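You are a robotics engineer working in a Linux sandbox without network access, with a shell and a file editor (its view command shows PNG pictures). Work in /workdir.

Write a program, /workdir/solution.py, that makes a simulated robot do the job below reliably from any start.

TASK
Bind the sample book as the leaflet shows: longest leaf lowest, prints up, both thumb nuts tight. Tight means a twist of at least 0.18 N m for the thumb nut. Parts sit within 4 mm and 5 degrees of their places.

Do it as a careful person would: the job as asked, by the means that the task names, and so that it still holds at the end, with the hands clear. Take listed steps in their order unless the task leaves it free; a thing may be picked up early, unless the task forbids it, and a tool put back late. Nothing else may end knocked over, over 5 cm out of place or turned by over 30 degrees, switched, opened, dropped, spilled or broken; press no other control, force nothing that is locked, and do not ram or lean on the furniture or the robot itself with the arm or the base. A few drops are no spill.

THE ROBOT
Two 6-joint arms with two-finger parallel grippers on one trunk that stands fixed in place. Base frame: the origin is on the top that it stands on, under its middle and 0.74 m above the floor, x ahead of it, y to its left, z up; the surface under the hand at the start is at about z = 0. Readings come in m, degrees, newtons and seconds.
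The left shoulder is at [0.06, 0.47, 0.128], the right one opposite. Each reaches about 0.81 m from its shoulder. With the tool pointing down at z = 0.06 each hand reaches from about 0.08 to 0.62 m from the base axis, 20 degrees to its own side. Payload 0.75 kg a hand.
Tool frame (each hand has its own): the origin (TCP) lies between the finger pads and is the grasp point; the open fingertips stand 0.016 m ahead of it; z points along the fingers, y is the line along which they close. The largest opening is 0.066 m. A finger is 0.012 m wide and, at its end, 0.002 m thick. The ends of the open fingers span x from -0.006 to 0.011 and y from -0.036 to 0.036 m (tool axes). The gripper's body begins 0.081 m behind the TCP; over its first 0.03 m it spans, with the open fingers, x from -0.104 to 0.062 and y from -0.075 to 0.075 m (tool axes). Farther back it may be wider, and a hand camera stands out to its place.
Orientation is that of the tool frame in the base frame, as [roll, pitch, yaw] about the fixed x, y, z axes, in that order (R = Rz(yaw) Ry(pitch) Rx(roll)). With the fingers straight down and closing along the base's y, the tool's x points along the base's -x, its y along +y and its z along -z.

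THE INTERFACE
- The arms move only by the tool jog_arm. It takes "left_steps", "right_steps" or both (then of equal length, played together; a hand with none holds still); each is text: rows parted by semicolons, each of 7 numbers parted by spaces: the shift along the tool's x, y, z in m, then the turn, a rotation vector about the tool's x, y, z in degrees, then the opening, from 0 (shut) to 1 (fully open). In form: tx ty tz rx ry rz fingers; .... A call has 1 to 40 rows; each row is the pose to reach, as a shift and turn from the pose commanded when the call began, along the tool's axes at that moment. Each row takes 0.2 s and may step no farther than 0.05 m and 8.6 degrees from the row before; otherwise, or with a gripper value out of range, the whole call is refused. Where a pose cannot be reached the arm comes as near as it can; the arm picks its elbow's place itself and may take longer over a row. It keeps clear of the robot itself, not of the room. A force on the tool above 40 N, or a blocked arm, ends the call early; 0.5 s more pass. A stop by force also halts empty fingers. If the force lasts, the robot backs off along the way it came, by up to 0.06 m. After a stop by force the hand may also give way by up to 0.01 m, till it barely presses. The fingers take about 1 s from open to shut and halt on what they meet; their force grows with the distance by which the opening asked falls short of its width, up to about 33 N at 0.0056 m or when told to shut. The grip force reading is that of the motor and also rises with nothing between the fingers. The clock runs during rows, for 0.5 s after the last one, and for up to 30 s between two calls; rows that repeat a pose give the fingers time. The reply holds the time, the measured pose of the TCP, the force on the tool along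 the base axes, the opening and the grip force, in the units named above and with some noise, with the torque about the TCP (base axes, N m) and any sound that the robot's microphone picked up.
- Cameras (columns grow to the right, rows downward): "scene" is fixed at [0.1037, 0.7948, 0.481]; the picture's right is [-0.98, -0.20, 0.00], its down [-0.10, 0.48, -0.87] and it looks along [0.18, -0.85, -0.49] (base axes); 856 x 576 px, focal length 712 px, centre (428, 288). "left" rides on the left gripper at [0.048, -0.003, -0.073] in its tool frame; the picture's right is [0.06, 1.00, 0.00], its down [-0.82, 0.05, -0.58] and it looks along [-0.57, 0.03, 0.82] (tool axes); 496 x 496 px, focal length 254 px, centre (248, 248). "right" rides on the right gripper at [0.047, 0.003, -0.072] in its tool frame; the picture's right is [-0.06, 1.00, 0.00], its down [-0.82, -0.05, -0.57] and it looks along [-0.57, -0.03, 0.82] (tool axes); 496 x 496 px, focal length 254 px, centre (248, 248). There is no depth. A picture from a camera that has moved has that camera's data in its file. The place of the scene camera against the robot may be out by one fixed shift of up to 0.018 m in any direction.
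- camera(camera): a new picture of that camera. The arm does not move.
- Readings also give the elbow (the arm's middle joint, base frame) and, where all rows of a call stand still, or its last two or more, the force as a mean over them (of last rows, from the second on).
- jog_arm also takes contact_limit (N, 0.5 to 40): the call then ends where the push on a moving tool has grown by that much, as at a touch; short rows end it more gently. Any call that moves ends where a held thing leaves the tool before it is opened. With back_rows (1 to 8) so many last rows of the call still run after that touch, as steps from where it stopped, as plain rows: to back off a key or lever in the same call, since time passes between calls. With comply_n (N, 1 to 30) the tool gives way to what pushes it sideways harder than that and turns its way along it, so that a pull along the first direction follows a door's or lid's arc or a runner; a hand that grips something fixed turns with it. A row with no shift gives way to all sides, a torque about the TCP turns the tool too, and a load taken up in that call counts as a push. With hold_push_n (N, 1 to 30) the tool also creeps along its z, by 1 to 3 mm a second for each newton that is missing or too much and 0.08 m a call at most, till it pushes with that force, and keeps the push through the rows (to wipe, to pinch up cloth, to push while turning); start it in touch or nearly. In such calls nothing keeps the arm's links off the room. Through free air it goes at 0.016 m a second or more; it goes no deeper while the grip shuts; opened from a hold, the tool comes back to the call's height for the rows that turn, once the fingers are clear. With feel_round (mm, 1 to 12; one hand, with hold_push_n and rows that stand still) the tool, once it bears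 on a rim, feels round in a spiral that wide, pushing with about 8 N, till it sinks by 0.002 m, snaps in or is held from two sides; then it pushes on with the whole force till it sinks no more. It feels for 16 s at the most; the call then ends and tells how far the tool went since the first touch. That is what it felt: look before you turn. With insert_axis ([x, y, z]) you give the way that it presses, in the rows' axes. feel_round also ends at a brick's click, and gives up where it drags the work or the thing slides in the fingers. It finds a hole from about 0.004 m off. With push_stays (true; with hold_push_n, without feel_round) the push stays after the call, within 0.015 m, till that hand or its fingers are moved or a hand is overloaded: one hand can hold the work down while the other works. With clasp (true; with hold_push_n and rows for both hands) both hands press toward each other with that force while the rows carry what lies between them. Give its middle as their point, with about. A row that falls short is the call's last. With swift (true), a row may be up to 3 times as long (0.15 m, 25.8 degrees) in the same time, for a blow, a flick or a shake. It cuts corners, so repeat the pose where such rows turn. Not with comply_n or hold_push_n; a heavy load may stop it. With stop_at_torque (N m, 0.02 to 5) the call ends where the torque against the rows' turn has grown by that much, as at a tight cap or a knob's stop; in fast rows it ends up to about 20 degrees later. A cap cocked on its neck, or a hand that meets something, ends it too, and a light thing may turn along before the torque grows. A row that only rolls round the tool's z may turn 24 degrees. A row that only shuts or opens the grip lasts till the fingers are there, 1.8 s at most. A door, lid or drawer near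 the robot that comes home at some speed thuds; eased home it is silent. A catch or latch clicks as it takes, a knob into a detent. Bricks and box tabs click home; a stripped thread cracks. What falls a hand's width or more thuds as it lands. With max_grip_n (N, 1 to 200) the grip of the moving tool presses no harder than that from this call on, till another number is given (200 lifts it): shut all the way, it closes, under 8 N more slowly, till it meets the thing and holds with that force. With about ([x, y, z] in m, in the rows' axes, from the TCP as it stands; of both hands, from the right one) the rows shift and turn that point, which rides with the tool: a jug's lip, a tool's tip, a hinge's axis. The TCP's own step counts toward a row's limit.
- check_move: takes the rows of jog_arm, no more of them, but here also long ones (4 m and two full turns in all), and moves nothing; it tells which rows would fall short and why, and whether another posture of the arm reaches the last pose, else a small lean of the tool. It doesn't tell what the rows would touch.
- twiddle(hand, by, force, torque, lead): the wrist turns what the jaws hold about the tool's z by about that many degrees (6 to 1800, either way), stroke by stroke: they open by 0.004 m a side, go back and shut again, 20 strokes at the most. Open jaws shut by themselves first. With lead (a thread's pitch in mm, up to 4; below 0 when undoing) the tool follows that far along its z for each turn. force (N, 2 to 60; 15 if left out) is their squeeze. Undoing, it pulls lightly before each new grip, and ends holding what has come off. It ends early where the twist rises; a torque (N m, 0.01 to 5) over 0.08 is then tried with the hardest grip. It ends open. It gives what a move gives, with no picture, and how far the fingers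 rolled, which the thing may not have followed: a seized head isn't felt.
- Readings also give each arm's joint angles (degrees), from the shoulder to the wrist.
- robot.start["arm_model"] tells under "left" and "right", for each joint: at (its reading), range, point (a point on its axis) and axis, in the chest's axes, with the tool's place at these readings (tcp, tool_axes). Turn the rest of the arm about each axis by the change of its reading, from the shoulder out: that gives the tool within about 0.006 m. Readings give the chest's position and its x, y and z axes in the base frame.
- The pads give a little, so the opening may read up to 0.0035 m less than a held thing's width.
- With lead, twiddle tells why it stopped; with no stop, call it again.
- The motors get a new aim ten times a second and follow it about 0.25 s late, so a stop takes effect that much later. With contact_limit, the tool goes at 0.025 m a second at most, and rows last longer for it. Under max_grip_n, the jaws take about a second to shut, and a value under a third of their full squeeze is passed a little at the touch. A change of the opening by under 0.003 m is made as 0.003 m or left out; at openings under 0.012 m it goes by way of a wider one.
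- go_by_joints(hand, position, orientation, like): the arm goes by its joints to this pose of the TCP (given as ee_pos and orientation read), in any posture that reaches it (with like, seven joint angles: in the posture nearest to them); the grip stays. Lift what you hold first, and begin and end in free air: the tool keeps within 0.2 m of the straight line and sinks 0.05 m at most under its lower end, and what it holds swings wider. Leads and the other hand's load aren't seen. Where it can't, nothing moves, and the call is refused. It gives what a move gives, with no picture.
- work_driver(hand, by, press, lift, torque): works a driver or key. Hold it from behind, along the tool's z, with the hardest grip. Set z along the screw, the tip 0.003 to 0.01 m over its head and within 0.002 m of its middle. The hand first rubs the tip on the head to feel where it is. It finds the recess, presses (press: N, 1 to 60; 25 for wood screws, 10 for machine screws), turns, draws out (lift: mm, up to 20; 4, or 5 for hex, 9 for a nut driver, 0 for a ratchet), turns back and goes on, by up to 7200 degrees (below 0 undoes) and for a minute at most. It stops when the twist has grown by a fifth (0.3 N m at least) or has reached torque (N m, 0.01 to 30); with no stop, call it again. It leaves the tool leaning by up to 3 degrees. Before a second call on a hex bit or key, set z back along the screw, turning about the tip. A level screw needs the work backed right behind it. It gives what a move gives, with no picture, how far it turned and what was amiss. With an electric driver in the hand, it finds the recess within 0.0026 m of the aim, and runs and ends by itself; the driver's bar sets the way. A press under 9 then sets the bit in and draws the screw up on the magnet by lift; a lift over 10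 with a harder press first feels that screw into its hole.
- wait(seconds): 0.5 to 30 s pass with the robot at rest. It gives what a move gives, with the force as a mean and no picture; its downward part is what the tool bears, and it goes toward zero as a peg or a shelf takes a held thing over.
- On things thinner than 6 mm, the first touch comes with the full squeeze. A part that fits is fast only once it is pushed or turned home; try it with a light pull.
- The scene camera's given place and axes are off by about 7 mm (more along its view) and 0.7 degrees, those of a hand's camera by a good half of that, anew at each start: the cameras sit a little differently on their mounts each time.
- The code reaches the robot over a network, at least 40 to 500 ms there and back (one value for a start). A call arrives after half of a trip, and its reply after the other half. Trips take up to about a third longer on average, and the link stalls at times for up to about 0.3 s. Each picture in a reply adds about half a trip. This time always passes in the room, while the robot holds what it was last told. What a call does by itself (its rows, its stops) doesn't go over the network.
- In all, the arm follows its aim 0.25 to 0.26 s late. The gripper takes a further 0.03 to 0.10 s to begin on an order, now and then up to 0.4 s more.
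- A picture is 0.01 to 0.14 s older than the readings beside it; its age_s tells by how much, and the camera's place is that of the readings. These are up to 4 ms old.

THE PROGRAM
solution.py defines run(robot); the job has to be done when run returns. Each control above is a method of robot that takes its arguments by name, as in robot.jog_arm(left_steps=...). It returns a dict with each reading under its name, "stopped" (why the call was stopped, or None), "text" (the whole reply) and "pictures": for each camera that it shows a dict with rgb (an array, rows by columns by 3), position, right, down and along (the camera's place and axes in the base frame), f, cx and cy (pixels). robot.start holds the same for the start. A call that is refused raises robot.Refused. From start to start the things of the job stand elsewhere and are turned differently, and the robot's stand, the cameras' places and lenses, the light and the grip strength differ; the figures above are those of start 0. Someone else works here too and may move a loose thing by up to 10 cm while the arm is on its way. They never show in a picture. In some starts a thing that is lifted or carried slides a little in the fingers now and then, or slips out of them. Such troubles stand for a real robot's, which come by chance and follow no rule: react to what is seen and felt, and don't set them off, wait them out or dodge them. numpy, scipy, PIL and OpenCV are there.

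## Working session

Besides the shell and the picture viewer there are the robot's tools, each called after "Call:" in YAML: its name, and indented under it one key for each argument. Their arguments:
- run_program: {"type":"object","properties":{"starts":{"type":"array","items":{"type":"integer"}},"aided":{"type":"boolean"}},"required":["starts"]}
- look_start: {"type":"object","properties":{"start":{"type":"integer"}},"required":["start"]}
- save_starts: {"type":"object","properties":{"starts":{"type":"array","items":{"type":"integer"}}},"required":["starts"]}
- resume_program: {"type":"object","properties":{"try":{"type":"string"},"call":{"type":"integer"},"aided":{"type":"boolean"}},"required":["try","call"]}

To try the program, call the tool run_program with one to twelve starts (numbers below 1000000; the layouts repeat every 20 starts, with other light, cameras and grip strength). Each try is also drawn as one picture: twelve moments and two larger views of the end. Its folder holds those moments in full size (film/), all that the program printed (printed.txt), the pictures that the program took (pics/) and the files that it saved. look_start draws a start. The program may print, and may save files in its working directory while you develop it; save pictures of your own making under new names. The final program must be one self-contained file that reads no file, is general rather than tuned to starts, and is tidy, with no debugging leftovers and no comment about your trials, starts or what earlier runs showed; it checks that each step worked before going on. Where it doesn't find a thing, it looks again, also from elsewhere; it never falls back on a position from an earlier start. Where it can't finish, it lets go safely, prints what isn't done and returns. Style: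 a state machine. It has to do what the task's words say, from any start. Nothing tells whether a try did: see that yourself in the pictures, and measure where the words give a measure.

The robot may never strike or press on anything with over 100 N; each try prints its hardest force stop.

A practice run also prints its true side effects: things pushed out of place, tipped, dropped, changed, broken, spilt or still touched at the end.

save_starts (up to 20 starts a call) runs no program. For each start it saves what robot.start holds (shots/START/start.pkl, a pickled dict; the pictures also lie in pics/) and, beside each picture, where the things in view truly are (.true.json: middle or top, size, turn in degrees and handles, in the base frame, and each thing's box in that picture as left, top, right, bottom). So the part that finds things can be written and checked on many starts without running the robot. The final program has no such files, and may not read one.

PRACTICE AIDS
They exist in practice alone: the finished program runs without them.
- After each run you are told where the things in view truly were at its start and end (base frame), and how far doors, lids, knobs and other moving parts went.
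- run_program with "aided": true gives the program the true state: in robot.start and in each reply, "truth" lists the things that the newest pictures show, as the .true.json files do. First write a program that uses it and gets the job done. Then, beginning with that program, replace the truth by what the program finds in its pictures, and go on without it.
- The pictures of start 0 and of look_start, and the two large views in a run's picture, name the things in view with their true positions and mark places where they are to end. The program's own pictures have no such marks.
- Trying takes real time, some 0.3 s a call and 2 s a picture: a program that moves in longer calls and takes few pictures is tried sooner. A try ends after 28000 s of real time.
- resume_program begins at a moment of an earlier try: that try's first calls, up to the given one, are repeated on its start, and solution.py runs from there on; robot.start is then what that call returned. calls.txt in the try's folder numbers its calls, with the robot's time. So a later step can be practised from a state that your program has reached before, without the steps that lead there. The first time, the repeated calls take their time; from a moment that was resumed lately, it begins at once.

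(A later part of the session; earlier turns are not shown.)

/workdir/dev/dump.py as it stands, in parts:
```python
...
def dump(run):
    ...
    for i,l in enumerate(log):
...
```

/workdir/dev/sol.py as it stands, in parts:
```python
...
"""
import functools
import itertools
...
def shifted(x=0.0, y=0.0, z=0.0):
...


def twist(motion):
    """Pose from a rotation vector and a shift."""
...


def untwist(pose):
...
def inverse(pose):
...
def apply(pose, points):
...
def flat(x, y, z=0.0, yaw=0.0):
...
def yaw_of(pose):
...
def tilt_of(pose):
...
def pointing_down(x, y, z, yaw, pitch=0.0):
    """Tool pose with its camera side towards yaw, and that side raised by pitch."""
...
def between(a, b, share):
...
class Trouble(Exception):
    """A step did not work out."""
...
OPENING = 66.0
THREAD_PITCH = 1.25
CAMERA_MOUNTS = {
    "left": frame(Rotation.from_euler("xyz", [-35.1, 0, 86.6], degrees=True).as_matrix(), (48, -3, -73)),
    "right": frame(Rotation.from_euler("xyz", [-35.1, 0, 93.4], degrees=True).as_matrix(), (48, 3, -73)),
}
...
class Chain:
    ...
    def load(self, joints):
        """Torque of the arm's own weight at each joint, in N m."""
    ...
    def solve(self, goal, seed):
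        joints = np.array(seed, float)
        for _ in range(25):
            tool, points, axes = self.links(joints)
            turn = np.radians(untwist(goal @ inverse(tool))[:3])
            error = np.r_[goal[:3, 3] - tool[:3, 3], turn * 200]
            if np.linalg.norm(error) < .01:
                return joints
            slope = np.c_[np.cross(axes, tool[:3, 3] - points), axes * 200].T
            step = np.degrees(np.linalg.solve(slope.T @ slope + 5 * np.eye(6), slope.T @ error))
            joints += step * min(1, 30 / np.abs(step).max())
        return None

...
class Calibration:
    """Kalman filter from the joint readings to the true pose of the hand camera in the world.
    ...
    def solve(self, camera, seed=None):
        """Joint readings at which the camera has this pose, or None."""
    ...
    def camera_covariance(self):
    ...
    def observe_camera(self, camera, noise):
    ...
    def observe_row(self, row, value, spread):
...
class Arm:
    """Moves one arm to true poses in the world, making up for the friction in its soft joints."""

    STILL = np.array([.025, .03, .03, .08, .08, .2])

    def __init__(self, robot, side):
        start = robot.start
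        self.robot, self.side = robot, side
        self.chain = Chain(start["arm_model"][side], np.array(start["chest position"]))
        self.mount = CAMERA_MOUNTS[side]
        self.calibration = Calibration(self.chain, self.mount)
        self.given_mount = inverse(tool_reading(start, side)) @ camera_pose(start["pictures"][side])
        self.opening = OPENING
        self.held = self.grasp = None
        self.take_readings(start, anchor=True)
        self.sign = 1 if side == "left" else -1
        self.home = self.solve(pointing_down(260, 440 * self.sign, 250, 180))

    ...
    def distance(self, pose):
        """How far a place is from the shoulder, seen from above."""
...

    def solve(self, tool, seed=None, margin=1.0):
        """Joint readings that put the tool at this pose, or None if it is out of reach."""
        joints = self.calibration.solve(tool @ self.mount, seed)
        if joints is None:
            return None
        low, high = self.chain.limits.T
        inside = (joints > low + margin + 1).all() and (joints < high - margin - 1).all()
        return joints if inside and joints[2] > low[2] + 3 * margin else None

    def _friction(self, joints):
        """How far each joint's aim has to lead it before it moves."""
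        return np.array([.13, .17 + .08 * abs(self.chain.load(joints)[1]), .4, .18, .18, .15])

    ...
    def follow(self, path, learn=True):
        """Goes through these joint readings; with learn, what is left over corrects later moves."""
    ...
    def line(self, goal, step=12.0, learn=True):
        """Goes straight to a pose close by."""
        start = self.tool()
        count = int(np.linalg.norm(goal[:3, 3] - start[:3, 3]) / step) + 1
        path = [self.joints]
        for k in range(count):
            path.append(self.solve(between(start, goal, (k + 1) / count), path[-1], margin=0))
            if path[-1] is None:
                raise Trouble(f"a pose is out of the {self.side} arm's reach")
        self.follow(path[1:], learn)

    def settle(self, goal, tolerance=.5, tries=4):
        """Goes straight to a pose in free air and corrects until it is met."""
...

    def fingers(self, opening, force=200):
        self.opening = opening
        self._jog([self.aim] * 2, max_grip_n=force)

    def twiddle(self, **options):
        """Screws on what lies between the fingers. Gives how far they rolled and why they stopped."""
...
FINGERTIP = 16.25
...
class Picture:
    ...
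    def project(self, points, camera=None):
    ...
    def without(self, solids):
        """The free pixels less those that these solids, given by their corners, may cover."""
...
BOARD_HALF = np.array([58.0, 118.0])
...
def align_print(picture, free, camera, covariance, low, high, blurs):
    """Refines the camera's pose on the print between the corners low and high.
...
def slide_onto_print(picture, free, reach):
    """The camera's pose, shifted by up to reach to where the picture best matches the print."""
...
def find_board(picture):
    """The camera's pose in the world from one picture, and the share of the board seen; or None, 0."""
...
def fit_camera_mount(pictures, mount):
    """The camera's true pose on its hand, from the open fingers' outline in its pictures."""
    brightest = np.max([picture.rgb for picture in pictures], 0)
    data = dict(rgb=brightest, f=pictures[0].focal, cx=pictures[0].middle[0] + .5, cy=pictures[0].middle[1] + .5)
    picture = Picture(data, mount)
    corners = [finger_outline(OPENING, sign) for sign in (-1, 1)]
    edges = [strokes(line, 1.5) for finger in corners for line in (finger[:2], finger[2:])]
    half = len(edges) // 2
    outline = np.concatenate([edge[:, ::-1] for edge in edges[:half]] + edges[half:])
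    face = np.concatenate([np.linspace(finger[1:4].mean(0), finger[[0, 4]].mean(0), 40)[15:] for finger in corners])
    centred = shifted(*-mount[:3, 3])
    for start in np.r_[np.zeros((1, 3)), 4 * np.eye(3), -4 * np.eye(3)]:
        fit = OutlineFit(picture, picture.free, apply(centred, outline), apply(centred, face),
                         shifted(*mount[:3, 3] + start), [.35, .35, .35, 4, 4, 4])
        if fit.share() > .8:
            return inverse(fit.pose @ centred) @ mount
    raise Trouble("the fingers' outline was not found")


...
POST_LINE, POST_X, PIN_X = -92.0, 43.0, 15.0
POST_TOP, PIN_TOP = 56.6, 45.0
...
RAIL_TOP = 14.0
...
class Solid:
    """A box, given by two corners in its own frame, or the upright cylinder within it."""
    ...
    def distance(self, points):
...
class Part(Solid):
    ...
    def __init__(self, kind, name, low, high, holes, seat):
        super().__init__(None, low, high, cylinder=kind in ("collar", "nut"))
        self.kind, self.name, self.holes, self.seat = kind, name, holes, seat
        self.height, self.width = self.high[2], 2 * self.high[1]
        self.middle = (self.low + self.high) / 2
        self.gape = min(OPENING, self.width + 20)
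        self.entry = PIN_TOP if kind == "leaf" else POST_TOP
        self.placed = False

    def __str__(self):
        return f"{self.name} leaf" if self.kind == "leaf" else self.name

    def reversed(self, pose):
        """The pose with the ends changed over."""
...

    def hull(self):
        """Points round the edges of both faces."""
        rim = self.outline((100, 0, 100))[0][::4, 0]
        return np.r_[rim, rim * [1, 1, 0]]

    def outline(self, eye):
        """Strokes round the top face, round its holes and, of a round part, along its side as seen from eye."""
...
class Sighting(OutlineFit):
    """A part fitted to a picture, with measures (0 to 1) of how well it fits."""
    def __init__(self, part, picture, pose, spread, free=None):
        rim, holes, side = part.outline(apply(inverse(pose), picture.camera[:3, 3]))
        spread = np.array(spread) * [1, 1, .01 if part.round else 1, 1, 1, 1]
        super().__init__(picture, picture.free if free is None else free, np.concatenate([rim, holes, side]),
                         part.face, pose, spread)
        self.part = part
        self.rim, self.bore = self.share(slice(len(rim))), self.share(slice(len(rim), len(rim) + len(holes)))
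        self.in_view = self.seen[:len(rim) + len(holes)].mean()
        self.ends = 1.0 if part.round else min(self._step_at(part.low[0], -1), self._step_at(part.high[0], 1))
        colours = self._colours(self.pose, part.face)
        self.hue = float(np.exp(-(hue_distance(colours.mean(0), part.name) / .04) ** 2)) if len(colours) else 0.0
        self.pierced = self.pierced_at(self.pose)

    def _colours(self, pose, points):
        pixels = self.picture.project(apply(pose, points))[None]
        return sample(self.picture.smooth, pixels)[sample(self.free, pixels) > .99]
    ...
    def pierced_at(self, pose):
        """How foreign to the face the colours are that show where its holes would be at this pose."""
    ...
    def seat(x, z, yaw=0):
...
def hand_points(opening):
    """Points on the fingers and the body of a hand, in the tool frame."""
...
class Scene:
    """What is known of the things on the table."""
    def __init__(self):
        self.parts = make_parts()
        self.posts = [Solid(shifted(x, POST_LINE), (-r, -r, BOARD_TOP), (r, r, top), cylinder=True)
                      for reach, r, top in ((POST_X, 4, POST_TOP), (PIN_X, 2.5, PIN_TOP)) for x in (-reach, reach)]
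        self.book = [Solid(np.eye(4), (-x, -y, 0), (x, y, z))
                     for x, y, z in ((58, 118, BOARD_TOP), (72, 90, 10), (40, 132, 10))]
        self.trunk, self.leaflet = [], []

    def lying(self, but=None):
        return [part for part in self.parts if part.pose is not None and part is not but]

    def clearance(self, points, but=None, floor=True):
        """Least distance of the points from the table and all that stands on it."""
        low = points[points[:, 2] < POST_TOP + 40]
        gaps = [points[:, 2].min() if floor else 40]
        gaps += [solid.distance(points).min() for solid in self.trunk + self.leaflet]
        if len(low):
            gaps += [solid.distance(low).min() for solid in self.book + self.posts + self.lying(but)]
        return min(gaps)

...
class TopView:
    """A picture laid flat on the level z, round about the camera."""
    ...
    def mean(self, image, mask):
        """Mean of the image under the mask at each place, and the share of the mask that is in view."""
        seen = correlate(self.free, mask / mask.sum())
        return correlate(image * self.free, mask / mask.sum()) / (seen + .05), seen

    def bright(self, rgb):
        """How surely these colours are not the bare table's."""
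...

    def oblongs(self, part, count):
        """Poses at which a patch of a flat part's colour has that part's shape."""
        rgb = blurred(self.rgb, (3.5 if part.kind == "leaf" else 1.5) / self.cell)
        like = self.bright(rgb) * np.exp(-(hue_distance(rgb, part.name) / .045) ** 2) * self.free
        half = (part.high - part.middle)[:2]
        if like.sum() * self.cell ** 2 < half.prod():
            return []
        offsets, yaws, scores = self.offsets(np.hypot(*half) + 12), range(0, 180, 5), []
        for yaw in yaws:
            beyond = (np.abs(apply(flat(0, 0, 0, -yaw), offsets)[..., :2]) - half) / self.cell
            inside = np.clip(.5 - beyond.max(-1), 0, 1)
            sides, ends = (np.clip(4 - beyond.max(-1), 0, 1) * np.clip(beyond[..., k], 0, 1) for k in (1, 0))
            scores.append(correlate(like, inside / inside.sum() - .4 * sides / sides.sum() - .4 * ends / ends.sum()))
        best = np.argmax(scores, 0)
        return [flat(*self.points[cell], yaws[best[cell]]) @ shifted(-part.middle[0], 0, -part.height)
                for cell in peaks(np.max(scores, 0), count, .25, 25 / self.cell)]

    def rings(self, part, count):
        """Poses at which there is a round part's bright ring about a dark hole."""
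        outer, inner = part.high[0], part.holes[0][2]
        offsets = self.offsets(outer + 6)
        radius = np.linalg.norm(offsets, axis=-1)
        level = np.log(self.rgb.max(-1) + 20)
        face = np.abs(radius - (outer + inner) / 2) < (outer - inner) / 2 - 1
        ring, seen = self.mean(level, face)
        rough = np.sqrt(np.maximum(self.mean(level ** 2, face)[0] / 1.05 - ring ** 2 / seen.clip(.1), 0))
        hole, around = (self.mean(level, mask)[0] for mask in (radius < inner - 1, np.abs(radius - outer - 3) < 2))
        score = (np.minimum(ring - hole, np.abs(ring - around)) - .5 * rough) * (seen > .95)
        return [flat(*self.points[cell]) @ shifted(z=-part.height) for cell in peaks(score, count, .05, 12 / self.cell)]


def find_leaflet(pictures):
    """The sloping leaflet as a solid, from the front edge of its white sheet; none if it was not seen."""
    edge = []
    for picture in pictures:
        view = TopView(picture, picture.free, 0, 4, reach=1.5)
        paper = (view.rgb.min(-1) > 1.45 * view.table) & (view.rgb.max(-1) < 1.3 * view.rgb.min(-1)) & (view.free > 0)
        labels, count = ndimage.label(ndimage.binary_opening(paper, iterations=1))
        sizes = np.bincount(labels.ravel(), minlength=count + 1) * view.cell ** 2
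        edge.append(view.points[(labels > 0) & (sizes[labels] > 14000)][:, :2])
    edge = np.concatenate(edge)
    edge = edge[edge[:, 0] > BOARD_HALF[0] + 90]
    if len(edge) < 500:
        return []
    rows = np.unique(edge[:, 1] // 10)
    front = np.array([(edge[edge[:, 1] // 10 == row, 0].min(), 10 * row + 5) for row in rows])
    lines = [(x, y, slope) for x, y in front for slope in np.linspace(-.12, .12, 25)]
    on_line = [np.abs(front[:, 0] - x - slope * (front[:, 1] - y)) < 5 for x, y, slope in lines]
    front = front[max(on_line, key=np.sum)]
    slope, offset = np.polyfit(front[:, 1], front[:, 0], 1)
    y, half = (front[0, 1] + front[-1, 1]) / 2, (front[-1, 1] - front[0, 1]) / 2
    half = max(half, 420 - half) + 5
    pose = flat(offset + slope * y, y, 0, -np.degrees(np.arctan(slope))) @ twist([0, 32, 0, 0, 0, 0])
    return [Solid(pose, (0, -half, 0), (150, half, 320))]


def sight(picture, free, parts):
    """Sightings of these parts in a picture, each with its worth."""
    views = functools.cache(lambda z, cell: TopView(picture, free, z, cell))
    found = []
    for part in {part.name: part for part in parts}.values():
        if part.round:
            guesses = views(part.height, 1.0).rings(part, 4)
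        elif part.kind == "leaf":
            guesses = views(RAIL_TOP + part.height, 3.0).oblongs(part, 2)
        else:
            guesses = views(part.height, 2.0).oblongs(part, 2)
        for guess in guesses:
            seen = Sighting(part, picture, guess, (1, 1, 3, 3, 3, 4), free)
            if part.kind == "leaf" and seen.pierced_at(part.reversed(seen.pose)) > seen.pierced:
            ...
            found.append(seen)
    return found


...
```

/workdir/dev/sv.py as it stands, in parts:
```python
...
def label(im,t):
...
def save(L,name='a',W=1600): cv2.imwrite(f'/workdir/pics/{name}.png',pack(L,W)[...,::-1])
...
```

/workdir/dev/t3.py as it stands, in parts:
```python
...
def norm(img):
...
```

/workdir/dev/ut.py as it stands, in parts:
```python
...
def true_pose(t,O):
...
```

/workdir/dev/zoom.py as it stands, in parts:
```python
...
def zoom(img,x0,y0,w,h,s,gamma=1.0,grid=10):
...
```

View /workdir/start0/pics/000_scene.png

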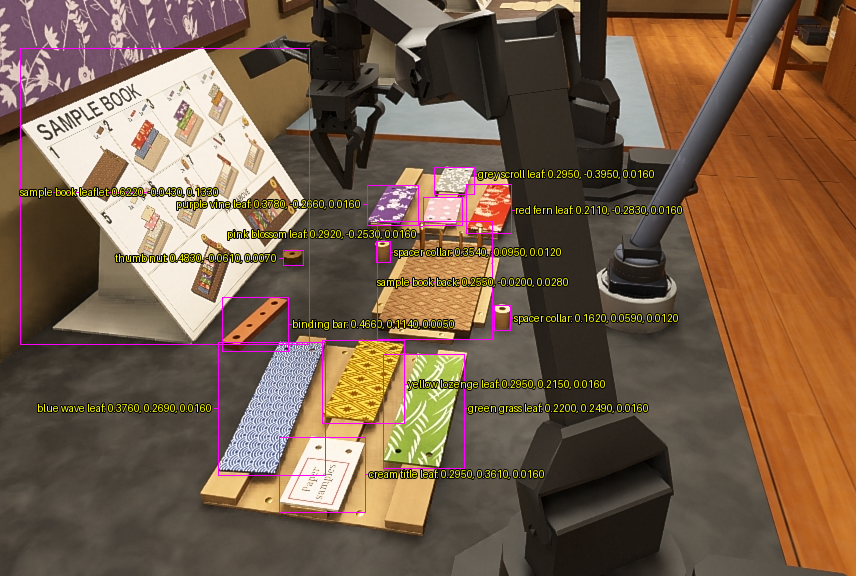

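```bash
cd /workdir && head -75 runs/014_start2/log.txt | cut -c1-170; echo ...; tail -75 runs/014_start2/log.txt | cut -c1-170; cat runs/014_start2/printed.txt
```

```text
== calibrate call 0 t 0 fit 0
   print 21874 m 1.4 shift [-15.37  -1.2    7.57] [-0.27  3.41  0.02]
   print 22466 m 1.1 shift [ 1.45 -0.55 -3.28] [ 0.17 -0.66  0.14]
   print 18673 m 1.3 shift [-3.09 -1.46 -0.12] [ 0.01 -0.08 -0.13]
   print 24039 m 0.6 shift [ 0.69  0.7  -0.49] [ 0.12 -0.03 -0.02]
left mount row [ 0.23 -0.26  0.02  1.93  1.46 -2.12] fingers say [-0.04 -0.33  0.2   0.61  1.49 -0.44]
   print 25071 m 0.3 shift [-2.97 -0.81  0.37] [-0.15  0.62 -0.01]
   print 25151 m 1.0 shift [-1.55 -0.85 -1.23] [ 0.05 -0.1  -0.1 ]
   print 23194 m 1.1 shift [ 2.25  0.16 -0.02] [ 0.55  0.13 -0.11]
   print 17262 m 1.1 shift [-0.2  -0.89 -1.04] [ 0.13 -0.06 -0.06]
   print 24498 m 0.6 shift [-0.3   0.4   0.61] [ 0.02 -0.04 -0.07]
right mount row [-0.11  0.39  0.01 -1.77  1.   -0.89] fingers say [-0.03  0.15  0.37 -2.26  0.68  0.43]
== survey call 22 t 46 fit 0
missing [] [255. -70.   0.]
== choose call 29 t 60 fit 0
PLAN blue leaf left yaw 0 tilt 14 [125.42 199.22  14.  ] -86.0 [  0. -92.  14.] -90.0
== reach call 29 t 60 fit 0
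   fit blue leaf 0.72 0.86 1.00 [-0.09 -0.12  0.24  0.46  3.29  2.38]
   miss [ 0.32 -0.12 -0.11  2.66 -0.31 19.16]
   fit blue leaf 0.66 0.79 1.00 [ 0.05 -0.03 -0.01 -0.12 -0.07  0.31]
   miss [ 0.11 -0.06  0.28 -0.16 -0.24 -0.76]
== grip call 35 t 72 fit 2
   grip width 53.1 [ 0.02 -0.28  0.15  0.01 -0.66 -1.04]
   fit blue leaf 0.71 0.76 0.93 [ 0.35  0.04 -0.33  0.05 -0.17  1.19]
== put_on call 38 t 75 fit 3
   print 1564 m 0.8 shift [-0.4  -0.87 -0.12] [-0.02 -0.05 -0.02]
   fit blue leaf 0.77 0.86 0.93 [ 0.09  0.11  0.03 -0.1  -0.07  0.31]
  at [ 0.46  0.9   0.31 -0.84  3.3  53.92] z 67.9 w 53.1
   print 3198 m 0.5 shift [-0.14 -0.45  0.15] [-0.02 -0.06 -0.03]
   fit blue leaf 0.75 0.83 0.93 [ 0.07 -0.05  0.02  0.03 -0.01 -0.11]
  at [ 0.31 -0.15  0.4   0.62  1.39 39.13] z 53.1 w 53.1
   print 3804 m 0.4 shift [-0.2  -0.26 -0.03] [ 0.   -0.04 -0.02]
   fit blue leaf 0.80 0.90 0.92 [-0.09  0.07  0.    0.    0.02  0.03]
  at [-0.    0.13  0.07 -0.23 -0.57 32.98] z 47.0 w 53.1
   print 4716 m 0.6 shift [-0.37  0.21 -0.19] [ 0.04 -0.   -0.05]
   fit blue leaf 0.73 0.90 0.93 [ 0.14 -0.08  0.02 -0.06  0.01  0.15]
  at [-0.21  0.19  0.07  0.4  -0.31 24.36] z 38.4 w 53.1
   print 6690 m 0.5 shift [-0.05  0.31 -0.19] [ 0.02 -0.01  0.  ]
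   fit blue leaf 0.82 0.62 0.93 [ 0.23 -0.11 -0.03 -0.01 -0.04  0.55]
  at [ 0.06 -0.04  0.21  0.38  0.81  7.14] z 21.1 w 53.1
   print 11011 m 0.6 shift [0.21 0.41 0.1 ] [0.01 0.01 0.04]
   fit blue leaf 0.82 0.62 1.00 [ 0.34  0.03  0.08  0.31 -0.01  0.78]
== choose call 54 t 96 fit 9
PLAN red leaf right yaw 0 tilt 14 [ -45. -348.   14.] -90.0 [  0. -92.  17.] -90.0
== reach call 54 t 96 fit 9
   fit red leaf 0.93 0.76 1.00 [-0.33  0.24  0.19 -0.82 -1.42  1.16]
   miss [ 0.24  0.17 -0.07  0.83 -0.62 16.77]
   fit red leaf 0.95 0.93 1.00 [ 0.13 -0.04 -0.   -0.13 -0.22  0.02]
   miss [-0.06  0.07  0.43 -0.08  1.43 -0.49]
== grip call 63 t 116 fit 11
   grip width 53.1 [ 0.23 -0.43 -0.18  0.83  0.01  1.04]
   fit red leaf 0.94 0.79 0.93 [-0.06  0.22  0.14 -0.55  0.05 -1.21]
== put_on call 66 t 119 fit 12
   print 1675 m 0.7 shift [ 0.21  0.39 -0.32] [-0.02 -0.07 -0.06]
   fit red leaf 0.88 0.93 0.93 [-0.09 -0.22  0.03 -0.02  0.08  0.28]
  at [-0.25 -0.82  0.34 -0.77 -1.01 52.3 ] z 69.3 w 53.1
   print 3347 m 0.8 shift [ 0.29  0.13 -0.07] [-0.06 -0.04 -0.05]
   fit red leaf 0.91 0.69 0.93 [ 0.26  0.07 -0.02 -0.11 -0.03 -0.  ]
  at [ 0.11 -0.32  0.63 -1.   -1.11 35.54] z 52.5 w 53.1
   print 3731 m 0.4 shift [ 0.05  0.16 -0.1 ] [-0.03 -0.03 -0.01]
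   fit red leaf 0.90 0.66 0.93 [ 0.06  0.06 -0.02  0.1  -0.05 -0.17]
  at [-0.28  0.19 -0.21 -0.33 -1.23 31.09] z 48.1 w 53.1
   print 4452 m 0.5 shift [ 0.16  0.02 -0.1 ] [-0.05 -0.02  0.01]
   fit red leaf 0.91 0.72 0.93 [ 0.13  0.05  0.    0.05 -0.01 -0.02]
  at [ 0.09  0.19  0.11 -0.94  0.59 23.83] z 40.8 w 53.1
   print 6410 m 1.4 shift [-0.52 -0.86 -0.36] [-0.01  0.01 -0.17]
   fit red leaf 0.92 0.66 0.93 [ 0.09 -0.24  0.02 -0.08  0.05  0.2 ]
  at [ 0.12 -0.07  0.26 -0.78  0.8   4.76] z 21.8 w 53.1
   print 10722 m 1.0 shift [-0.57 -0.54 -0.09] [ 0.01  0.03 -0.07]
   fit red leaf 0.85 0.55 1.00 [-0.25 -0.31  0.01 -0.86  0.54  1.67]
== choose call 82 t 140 fit 18
PLAN green leaf left yaw 0 tilt 14 [-35. 369.  14.] 90.0 [  0. -92.  20.] -90.0
== reach call 82 t 140 fit 18
   fit green leaf 0.84 0.93 1.00 [ 0.01  0.08  0.16  2.87 -1.68  1.2 ]
   miss [ 0.06  0.06  0.18 -0.85  0.54 16.3 ]
...
   print 2432 m 1.1 shift [0.95 0.24 0.42] [-0.07 -0.05  0.27]
   fit nut 0.78 0.81 1.00 [-0.01 -0.04  0.   -0.3  -0.13 -0.77]
  nut [-0.11  0.24  2.5 ] hand [ 0.09 -0.06 -0.03 -1.12 -0.43 -0.23]
   twiddle {'by': 800, 'force': 12} 640.0 5 None w 65.5
   print 2257 m 1.4 shift [-0.24 -1.04  0.13] [ 0.03  0.06 -0.23]
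   fit nut 0.71 0.86 1.00 [ 0.02 -0.07 -0.   -0.57 -0.24  0.68]
  nut [0.45 0.48 0.95] hand [ 0.38  0.02  0.1  -1.2  -0.51  0.06]
   twiddle {'by': 800, 'force': 12} 77.0 4 it turns too hard, or the strokes slip, at about 0.41 N m w 42.1
   print 2447 m 0.8 shift [-0.4   0.67  0.12] [-0.02  0.04  0.01]
   fit nut 0.83 0.86 1.00 [-0.03 -0.    0.    0.19  0.34  0.16]
  nut [0.27 0.14 0.84] hand [-0.4   0.15 -0.49 -1.01  2.03 -2.34]
== tighten call 400 t 879 fit 116
   print 2569 m 0.2 shift [-0.13 -0.09  0.05] [0.01 0.   0.  ]
   fit nut 0.80 0.81 1.00 [ 0.04 -0.07  0.   -0.1  -0.09 -0.41]
  nut [0.37 0.23 0.44] hand [ 0.02  0.04 -0.18 -2.68 -0.08  0.69]
   twiddle {'by': 40, 'force': 60, 'torque': 0.25} 9.0 2 the twist at the wrist rose to the torque asked for w 41.2
== choose call 409 t 901 fit 117
PLAN nut right yaw 0 tilt 40 [-198.    2.    0.] 105.0 [130.   0.   0.] 105.00000000000001
== reach call 409 t 901 fit 117
   fit nut 0.93 0.95 1.00 [ 0.04 -0.1  -0.    3.87  2.16  2.81]
   miss [-0.39  0.94  0.64 -4.31 -0.29 14.  ]
   fit nut 0.90 0.95 1.00 [ 0.05 -0.08 -0.    0.31 -0.   -0.1 ]
   miss [-0.59 -0.05 -0.04 -0.19 -1.24 -0.13]
== grip call 416 t 914 fit 119
   grip width 27.1 [ 0.35 -0.62 -0.38  2.54 -0.92  1.48]
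   fit nut 0.84 0.95 0.73 [-0.1  -1.13 -0.   -0.04 -0.03 -0.25]
== put_down call 419 t 918 fit 120
   fit nut 0.84 0.90 0.73 [-0.22 -0.08  0.    0.08 -0.08 -0.13]
== choose call 426 t 941 fit 121
PLAN nut right yaw 0 tilt 0 [130.84   0.4   -0.21] -135.26092153309676 [-43. -92.  49.] 180.0
== reach call 426 t 941 fit 121
   fit nut 0.90 0.95 1.00 [-0.   -0.02  0.    0.1   1.5  -0.25]
   miss [-0.15  0.13  0.16 -0.37  0.76 19.02]
   fit nut 0.93 0.95 1.00 [ 0.    0.04  0.    0.07 -0.47  0.54]
   miss [ 0.06 -0.01  0.33 -0.81 -0.27  0.39]
== grip call 432 t 954 fit 123
   grip width 25.3 [ 0.06 -0.02  0.12 -0.45 -0.61 -1.22]
   fit nut 0.88 0.90 0.72 [ 0.09 -0.4  -0.   -0.03  0.03  0.56]
== put_on call 435 t 958 fit 124
   print 3388 m 1.5 shift [-0.41 -1.47 -0.49] [-0.02  0.12 -0.32]
   fit nut 0.92 0.81 0.72 [ 0.15 -0.06 -0.    0.06 -0.01  0.05]
  at [-0.02  0.26 -0.1  -1.91  1.41 24.8 ] z 73.8 w 25.3
   print 3175 m 0.8 shift [-0.33 -0.58 -0.11] [-0.01  0.07 -0.21]
   fit nut 0.83 0.90 0.70 [ 0.1  -0.52  0.    0.39  0.06  0.45]
  at [ 0.13 -0.35 -0.32  0.99  0.38 15.04] z 64.0 w 25.3
   print 3084 m 0.7 shift [-0.37 -0.33  0.11] [ 0.02  0.05 -0.16]
   fit nut 0.96 0.86 0.72 [ 0.01 -0.39  0.    0.22 -0.04  0.24]
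  at [ 0.39 -0.6  -0.19 -0.06 -0.24 11.35] z 60.3 w 25.3
   print 2937 m 0.9 shift [-0.48 -0.69 -0.24] [ 0.05  0.06 -0.17]
   fit nut 0.92 0.86 0.72 [ 0.1   0.39 -0.   -0.93  0.01  2.  ]
  at [-0.09  0.82 -0.09 -1.23 -0.3   6.48] z 55.5 w 25.3
== run_down call 443 t 971 fit 128
   twiddle {'by': 800, 'force': 12} 270.0 3 the grip shut on nothing w 25.5
   print 3301 m 1.0 shift [-0.18 -0.68 -0.01] [-0.02  0.06 -0.26]
   fit nut 0.59 0.81 1.00 [-0.1  -0.05 -0.   -0.17 -0.34  0.18]
  nut [0.17 0.34 6.85] hand [ 0.1  -0.11 -0.06 -0.81  0.13 -0.06]
   twiddle {'by': 800, 'force': 12} 800.0 6 None w 39.3
   print 3182 m 0.7 shift [ 0.46 -0.19  0.2 ] [-0.01 -0.08  0.16]
   fit nut 0.78 0.81 1.00 [ 0.02  0.02 -0.    0.31  0.06 -0.55]
  nut [-0.13  0.28  3.52] hand [-0.21 -0.4  -0.08 -1.08 -0.28  0.15]
   twiddle {'by': 800, 'force': 12} 800.0 6 None w 63.5
   print 2795 m 0.9 shift [-0.15 -0.69 -0.21] [ 0.   -0.01  0.18]
   fit nut 0.71 0.76 1.00 [-0.03  0.04  0.   -0.07 -0.11  0.04]
  nut [-0.07  0.38  0.77] hand [-0.05  0.02 -0.01 -1.6  -0.03  0.44]
   twiddle {'by': 800, 'force': 12} 242.0 5 it turns too hard, or the strokes slip, at about 0.57 N m w 42.3
   print 3016 m 1.3 shift [ 0.56 -0.53  0.03] [ 0.02 -0.12  0.38]
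   fit nut 0.78 0.71 1.00 [-0.04  0.14 -0.    0.42  0.02  0.28]
  nut [-0.48  0.37  0.21] hand [ 0.09 -0.04 -0.08 -1.35 -0.13  0.55]
== tighten call 470 t 1193 fit 132
   print 3050 m 1.0 shift [ 0.29 -0.41 -0.07] [ 0.04 -0.08  0.3 ]
   fit nut 0.83 0.81 1.00 [-0.05 -0.04 -0.    0.17  0.05  0.31]
  nut [-0.65  0.32  0.52] hand [ 0.17  0.02 -0.03 -1.79 -0.34  0.81]
   twiddle {'by': 40, 'force': 60, 'torque': 0.25} 7.0 2 the twist at the wrist rose to the torque asked for w 41.2
== choose call 480 t 1216 fit 133
== finish call 480 t 1216 fit 133
```

```bash
cd /workdir && python3 - <<'E'
import glob,json,numpy as np
for st in range(20):
    T={}
    for f in glob.glob(f'shots/{st}/pics/*.true.json'):
        for t in json.load(open(f))['things']: T[(t['name'],tuple(t['centre']))]=t
    B=[t for t in T.values() if t['name']=='sample book back']
    print(st,B and (B[0]['centre'][:2],B[0]['yaw']),[(t['name'][:8],[int(c*1e3) for c in t['centre'][:2]]) for t in T.values() if 'leaf' not in t['name'].split() and 'back' not in t['name']])
E
python3 - <<'E'
import pickle
s=pickle.load(open('/workdir/shots/0/start.pkl','rb'))
print(s['arm_model']['left']['range'], s['arm_model']['left']['at'])
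E
```

```text
0 ([0.255, -0.02], -90.0) [('binding ', [466, 114]), ('spacer c', [354, -95]), ('spacer c', [162, 59]), ('thumb nu', [483, -61]), ('sample b', [622, -43])]
1 ([0.255, -0.02], -90.0) [('binding ', [427, -46]), ('spacer c', [344, -85]), ('spacer c', [58, -267]), ('thumb nu', [349, 89]), ('thumb nu', [139, -75]), ('sample b', [607, 71])]
2 ([0.255, -0.07], -90.0) [('binding ', [142, -109]), ('spacer c', [393, -129]), ('spacer c', [471, -173]), ('thumb nu', [35, 97]), ('thumb nu', [57, -68]), ('sample b', [614, -46])]
3 ([0.305, -0.07], -90.0) [('binding ', [484, -108]), ('spacer c', [401, -157]), ('spacer c', [120, -262]), ('thumb nu', [497, 81]), ('thumb nu', [206, -150]), ('sample b', [652, -153])]
4 ([0.255, -0.02], -90.0) [('binding ', [392, 53]), ('spacer c', [436, -96]), ('thumb nu', [125, 273]), ('thumb nu', [138, 86]), ('sample b', [619, -3])]
5 [] [('binding ', [346, -79]), ('spacer c', [339, -164]), ('spacer c', [91, -8]), ('thumb nu', [307, 57]), ('thumb nu', [367, -497]), ('sample b', [545, 61])]
6 ([0.305, -0.07], -90.0) [('binding ', [450, -54]), ('spacer c', [501, 25]), ('spacer c', [181, 176]), ('thumb nu', [456, 55]), ('thumb nu', [479, -182]), ('sample b', [657, -85])]
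7 ([0.305, 0.03], -90.0) [('binding ', [498, 91]), ('spacer c', [169, 149]), ('spacer c', [438, -78]), ('thumb nu', [569, 282]), ('thumb nu', [417, 104]), ('sample b', [640, 13])]
8 ([0.305, 0.03], -90.0) [('binding ', [418, -33]), ('spacer c', [80, 95]), ('spacer c', [516, -112]), ('thumb nu', [199, 80]), ('thumb nu', [401, 58]), ('sample b', [659, -65])]
9 ([0.205, -0.02], -90.0) [('binding ', [408, 33]), ('spacer c', [108, -80]), ('spacer c', [35, 100]), ('thumb nu', [92, 54]), ('thumb nu', [35, -168])]
10 ([0.205, 0.03], -90.0) [('binding ', [373, -56]), ('spacer c', [401, 114]), ('spacer c', [400, 167]), ('thumb nu', [325, 134]), ('thumb nu', [321, 34]), ('sample b', [547, -2])]
11 ([0.255, -0.07], -90.0) [('binding ', [443, 4]), ('spacer c', [379, 42]), ('spacer c', [464, -301]), ('thumb nu', [507, 153]), ('thumb nu', [369, -100]), ('sample b', [614, -138])]
12 ([0.305, 0.08], -90.0) [('binding ', [502, -73]), ('spacer c', [444, 27]), ('spacer c', [415, 94]), ('thumb nu', [427, 173]), ('thumb nu', [187, 55]), ('sample b', [660, 113])]
13 ([0.255, 0.03], -90.0) [('binding ', [108, -72]), ('spacer c', [435, 127]), ('spacer c', [129, -167]), ('thumb nu', [378, 147]), ('thumb nu', [455, -271]), ('sample b', [594, -16])]
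14 ([0.255, 0.08], -90.0) [('binding ', [368, 98]), ('spacer c', [147, -39]), ('spacer c', [392, 11]), ('thumb nu', [150, 95]), ('thumb nu', [464, 163]), ('sample b', [600, 29])]
15 ([0.255, -0.02], -90.0) [('binding ', [381, 29]), ('spacer c', [169, -55]), ('spacer c', [453, -122]), ('thumb nu', [140, -106]), ('thumb nu', [462, 13]), ('sample b', [610, -44])]
16 ([0.305, 0.03], -90.0) [('binding ', [504, 285]), ('spacer c', [211, 182]), ('spacer c', [415, -85]), ('thumb nu', [458, 12]), ('sample b', [657, 81])]
17 ([0.305, 0.03], -90.0) [('binding ', [501, 216]), ('spacer c', [182, -86]), ('spacer c', [529, -32]), ('thumb nu', [407, -16]), ('thumb nu', [408, 66]), ('sample b', [671, -8])]
18 ([0.205, 0.03], -90.0) [('binding ', [326, 9]), ('spacer c', [405, -3]), ('spacer c', [312, 98]), ('thumb nu', [413, 119]), ('thumb nu', [510, -252]), ('sample b', [549, 4])]
19 ([0.255, -0.07], -90.0) [('binding ', [360, -46]), ('spacer c', [453, -233]), ('spacer c', [482, -348]), ('thumb nu', [108, 78]), ('thumb nu', [459, 47]), ('sample b', [602, -105])]
[[-175.0, 175.0], [-104.0, 70.0], [0.0, 0.0], [2.0, 178.0], [-175.0, 175.0], [-105.0, 126.0], [-175.0, 175.0]] [53.92, 26.06, 0.0, 56.55, 0.02, 98.41, 53.63]
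```

```bash
cd /workdir && python3 - <<'E'
import re
def sub(path, old, new, count=1):
    s=open(path).read()
    assert old in s, (path, old)
    open(path,'w').write(s.replace(old,new,count))
b='src/b_arm.py'
sub(b,'''    STILL = np.array([.025, .03, .03, .08, .08, .2])
''','''    STILL = np.array([.025, .03, .03, .08, .08, .2])
    MARGINS = np.array([[6, 6, 35, 6, 18, 6], [-6, -6, -8, -6, -5, -6]])
''')
sub(b,'''        self.mount = CAMERA_MOUNTS[side]
''','''        self.limits = self.chain.limits.T + [[1], [-1]]
        self.limits[0, 4] = 10  # the wrist stays bent the same way
        self.mount = CAMERA_MOUNTS[side]
''')
s=open(b).read()
a=s.index('    def solve(self, tool, seed=None, margin=1.0):'); e=s.index('    def _friction')
s=s[:a]+'''    def solve(self, tool, seed=None, margin=0.0):
        """Joint readings for this pose of the tool, or None. A margin of 1 keeps well off the joints' ends."""
        joints = self.calibration.solve(tool @ self.mount, seed)
        low, high = self.limits + margin * self.MARGINS
        return joints if joints is not None and ((low < joints) & (joints < high)).all() else None

    def joints_for(self, tool, seed=None):
        joints = self.solve(tool, seed)
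        if joints is None:
            raise Trouble(f"a pose is out of the {self.side} arm's reach")
        return joints

'''+s[e:]
s=s.replace('''            path.append(self.solve(between(start, goal, (k + 1) / count), path[-1], margin=0))
            if path[-1] is None:
                raise Trouble(f"a pose is out of the {self.side} arm's reach")
''','''            path.append(self.joints_for(between(start, goal, (k + 1) / count), path[-1]))
''')
s=s.replace('''    def fingers(self, opening''','''    def rise(self, height):
        """Goes straight up, or lifts the whole arm where that is out of reach."""
        goal = shifted(z=height) @ self.tool()
        if self.solve(goal, self.joints) is not None:
            self.line(goal, learn=False)
        else:
            self.follow([self.joints - [0, np.degrees(height / self.distance(goal)), 0, 0, 0, 0]], learn=False)

    def grips(self, part):
        return abs(self.width + 1.5 - part.width) < 3.5

    def fingers(self, opening''')
open(b,'w').write(s)

d='src/d_outline.py'
sub(d,'''from the open fingers' outline in its pictures."""''','''from the open fingers' outline in its pictures; or None."""''')
sub(d,'''    raise Trouble("the fingers' outline was not found")''','''    return None''')

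e='src/e_scene.py'
sub(e,'''        self.placed = False

''','''        self.placed = False
        self.lost_at = None

''')
sub(e,'''    def hull(self):''','''    def lose(self, near):
        self.pose, self.lost_at = None, near

    def offset(self, pose, goal):
        """How far to the side of their places in goal its holes are at this pose."""
        holes = np.array(self.holes) * [1, 1, 0]
        return np.linalg.norm((apply(pose, holes) - apply(goal, holes))[:, :2], axis=1).max()

    def hull(self):''')
sub(e,'''        self.pierced = self.pierced_at(self.pose)
''','''        self.pierced = self.pierced_at(self.pose)
        self.fit = min(self.rim, self.bore if part.round else max(self.bore, .8 * self.pierced))
        self.worth = self.rim * self.in_view * np.sqrt(self.ends * self.hue * self.pierced)
''')
sub(e,'''        self.trunk, self.leaflet = [], []
''','''        self.trunk, self.leaflet = [], []
        self.bare = np.zeros((300, 300), bool)

    def _cells(self, points):
        return tuple(np.clip(points[:, :2] / 5 + 150, 0, 299).round().astype(int).T)

    def note_bare(self, points):
        self.bare[self._cells(points)] = True

    def bare_share(self, points):
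        """Share of these points under which the bare table has been seen."""
        return self.bare[self._cells(points)].mean()
''')

f='src/f_find.py'
sub(f,"/ (seen + .05), seen","/ np.maximum(seen, .05), seen")
sub(f,"self.mean(level ** 2, face)[0] / 1.05 - ring ** 2 / seen.clip(.1), 0)","self.mean(level ** 2, face)[0] - ring ** 2, 0)")
sub(f,'''    def oblongs(self''','''    def bare_points(self):
        grey = self.rgb.max(-1) < 1.5 * self.rgb.min(-1)
        return self.points[(self.free > 0) & grey & (self.bright(self.rgb) < .7)]

    def oblongs(self''')
sub(f,"pose = flat(offset + slope * y, y,","pose = flat(offset + slope * y - 7, y,")
s=open(f).read()
a=s.index('def sight(')
s=s[:a]+'''def sightings(part, picture, free):
    """Where a part may be in a picture. One that has been lost may also lie on other things, and aslant."""
    astray = part.lost_at is not None
    for level in (0, RAIL_TOP, 2 * RAIL_TOP) if astray else (RAIL_TOP if part.kind == "leaf" else 0,):
        view = TopView(picture, free, level + part.height, {"leaf": 3.0, "bar": 2.0}.get(part.kind, 1.0))
        for guess in view.rings(part, 4) if part.round else view.oblongs(part, 2):
            seen = Sighting(part, picture, guess, (3, 3, 3, 3, 3, 5) if astray else (1, 1, 3, 3, 3, 4), free)
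            if part.kind == "leaf" and seen.pierced_at(part.reversed(seen.pose)) > seen.pierced:
                seen = Sighting(part, picture, part.reversed(seen.pose), (1, 1, 1, 1, 1, 2), free)
            yield seen


class Search:
    """Gathers sightings of the parts whose places are not known, and gives them the places of the best."""

    SURE, LIKELY = .7, .4

    def __init__(self, scene):
        self.scene, self.found = scene, []

    def missing(self):
        return [part for part in self.scene.parts if part.pose is None]

    def read(self, picture):
        scene = self.scene
        known = scene.leaflet + scene.posts + [part for part in scene.lying() if part.kind != "leaf"]
        free = picture.without([solid.corners() for solid in known])
        scene.note_bare(TopView(picture, free, 0, 4).bare_points())
        for part in {part.name: part for part in self.missing()[::-1]}.values():
            self.found += [(seen.worth, part.name, seen.pose) for seen in sightings(part, picture, free)]
        keep_picture(picture)  #D
        self.accept(self.SURE)

    def accept(self, least):
        for worth, name, pose in sorted(self.found, key=lambda sighting: -sighting[0]):
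            part = next((part for part in self.missing() if part.name == name), None)
            if part and worth > least and not self._taken(part, pose, worth):
                part.pose = pose
                log("   found", part, "%.2f" % worth, pose[:3, 3], "yaw %.0f tilt %.0f" % (yaw_of(pose), tilt_of(pose)))  #D

    def _taken(self, part, pose, worth):
        """Whether the sighting is rather one of another part that lies there."""
        x, y, _ = apply(pose, part.middle)
        return any(other.distance(np.array([x, y, other.pose[2, 3] + 1])) < 4 for other in self.scene.lying()
                   if worth < self.SURE or other.round == part.round == True)


'''
s=s.replace("other.round == part.round == True","(other.round and part.round)")
open(f,'w').write(s)
E
cat > src/g_plan.py <<'E'
# ---------------------------------------------------------------- planning

HOVER = 45.0
CRUISE = 72.0
FINGERTIP_CORNERS = np.array([(-1.4, 0, FINGERTIP), (8.6, 0, FINGERTIP)])


def grasp_on(part, along, tip, yaw, pitch):
    """The tool's pose in a part's frame, with the pads at along and their lowest corner at the height tip."""
    tool = pointing_down(0, 0, 0, yaw, pitch)
    pad = apply(tool, (2.5 if pitch else 0, 0, FINGERTIP - (part.height - tip) / 2))
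    return shifted(along - pad[0], 0, tip - apply(tool, FINGERTIP_CORNERS)[:, 2].min()) @ tool


def on_book(pose):
    return (np.abs(pose[:2, 3]) < BOARD_HALF).all()


def grasps(part, pose):
    """Ways to hold a part that lies at this pose, the best first."""
    if part.kind == "leaf":
        tip = 0 if pose[2, 3] < RAIL_TOP / 2 or on_book(pose) else -3
        ways = [(-45, tip, yaw, pitch) for pitch in (15, 22, 8, 30, 0, -10) for yaw in (0, 180)]
    elif part.kind == "bar":
        ways = [(0, 2, 0, pitch) for pitch in (0, 10, 20, -10, 30, -20, 40)]
    else:
        ways = [(0, part.height - (11.5 if part.kind == "nut" else 16), 0, pitch) for pitch in (0, 10, 20, 30, 40)]
    return [grasp_on(part, *way) for way in ways]


class Planner:
    """Chooses grasps, places and ways through the air."""

    def __init__(self, scene, arms):
        self.scene, self.arms = scene, arms

    def room(self, arm, tool):
        """Clearance of the hand at a pose, with what it holds."""
        points = hand_points(round(arm.width))
        if arm.held:
            points = np.r_[points, apply(inverse(arm.grasp), arm.held.hull())]
        return self.scene.clearance(apply(tool, points), arm.held)

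    def route(self, arm, goal):
        """Joint readings along a clear way from where the arm is to the goal."""
        end = arm.joints_for(goal)
        wanted = min(14, self.room(arm, arm.tool()) - 1.5, self.room(arm, goal) - 1.5)
        for via, lift in itertools.product(([], [arm.home]), (0, 3, 6, 10, 16, 24)):
            raised = np.array([0, -lift, 0, 0, 0, 0])
            corners = [arm.joints, arm.joints + raised, *via, end + raised, end]
            path = [a + (b - a) * share for a, b in zip(corners, corners[1:])
                    for share in np.linspace(0, 1, 2 + int(np.abs((b - a) / [2, 2, 2, 5, 5, 6]).max()))[1:]
                    if (a != b).any()]
            if all(self.room(arm, arm.tool(joints)) > wanted for joints in path):
                return path or [end]
        raise Trouble(f"the {arm.side} arm has no clear way")

    def views_of(self, place):
        """Arms and tool poses from which a place is seen from several sides."""
        views = []
        for arm in sorted(self.arms, key=lambda arm: arm.distance(place)):
            for yaw in (180, 90, -90, 0, 135, -135, 45, -45):
                tool = flat(*place[:2, 3], 0, yaw) @ pointing_down(-60, 0, 170, 0, 25)
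                if arm.solve(tool, margin=.5) is not None and self.room(arm, tool) > 25:
                    views.append((arm, tool))
        return views[:3]

    def stance(self, arm, part, pose, grasp, opening, rise, margin):
        """The part's pose, spun where its shape allows, at which the arm best holds it so; None if it can't."""
        hand, options = hand_points(opening), []
        for spin in range(0, 360, {"leaf": 360, "bar": 180}.get(part.kind, 15)):
            tool = pose @ flat(0, 0, 0, spin) @ grasp
            points = apply(tool, hand)
            room = min(self.scene.clearance(points + [0, 0, z], part, floor=False) for z in (0, 10, rise))
            low = arm.solve(tool, margin=margin) if room > 2.5 else None
            if low is not None and arm.solve(shifted(z=rise) @ tool, low, margin) is not None:
                bare = self.scene.bare_share(points[hand[:, 2] > 0])
                options.append((min(room, 12) + 6 * bare - abs(low[5]) / 40, spin))
        return pose @ flat(0, 0, 0, max(options)[1]) if options else None

    def move(self, part, start, goal, margin):
        """Arm, grasp and the part's poses at both ends for one move, or None."""
        arms = sorted(self.arms, key=lambda arm: sum(arm.distance(pose) for pose in (start, goal)))
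        upright = part.kind == "nut" and goal is part.seat
        above = shifted(z=6 if part.kind == "leaf" else 0)
        for grasp, arm in itertools.product(grasps(part, start)[:1 if upright else None], arms):
            if max(arm.distance(start), arm.distance(goal)) < 800:
                here = self.stance(arm, part, start, grasp, part.gape, HOVER, margin)
                if here is not None:
                    there = self.stance(arm, part, above @ goal, grasp, part.width + 8, CRUISE - goal[2, 3], margin)
                    if there is not None:
                        return arm, grasp, here, inverse(above) @ there
        return None

    def spare_places(self, part):
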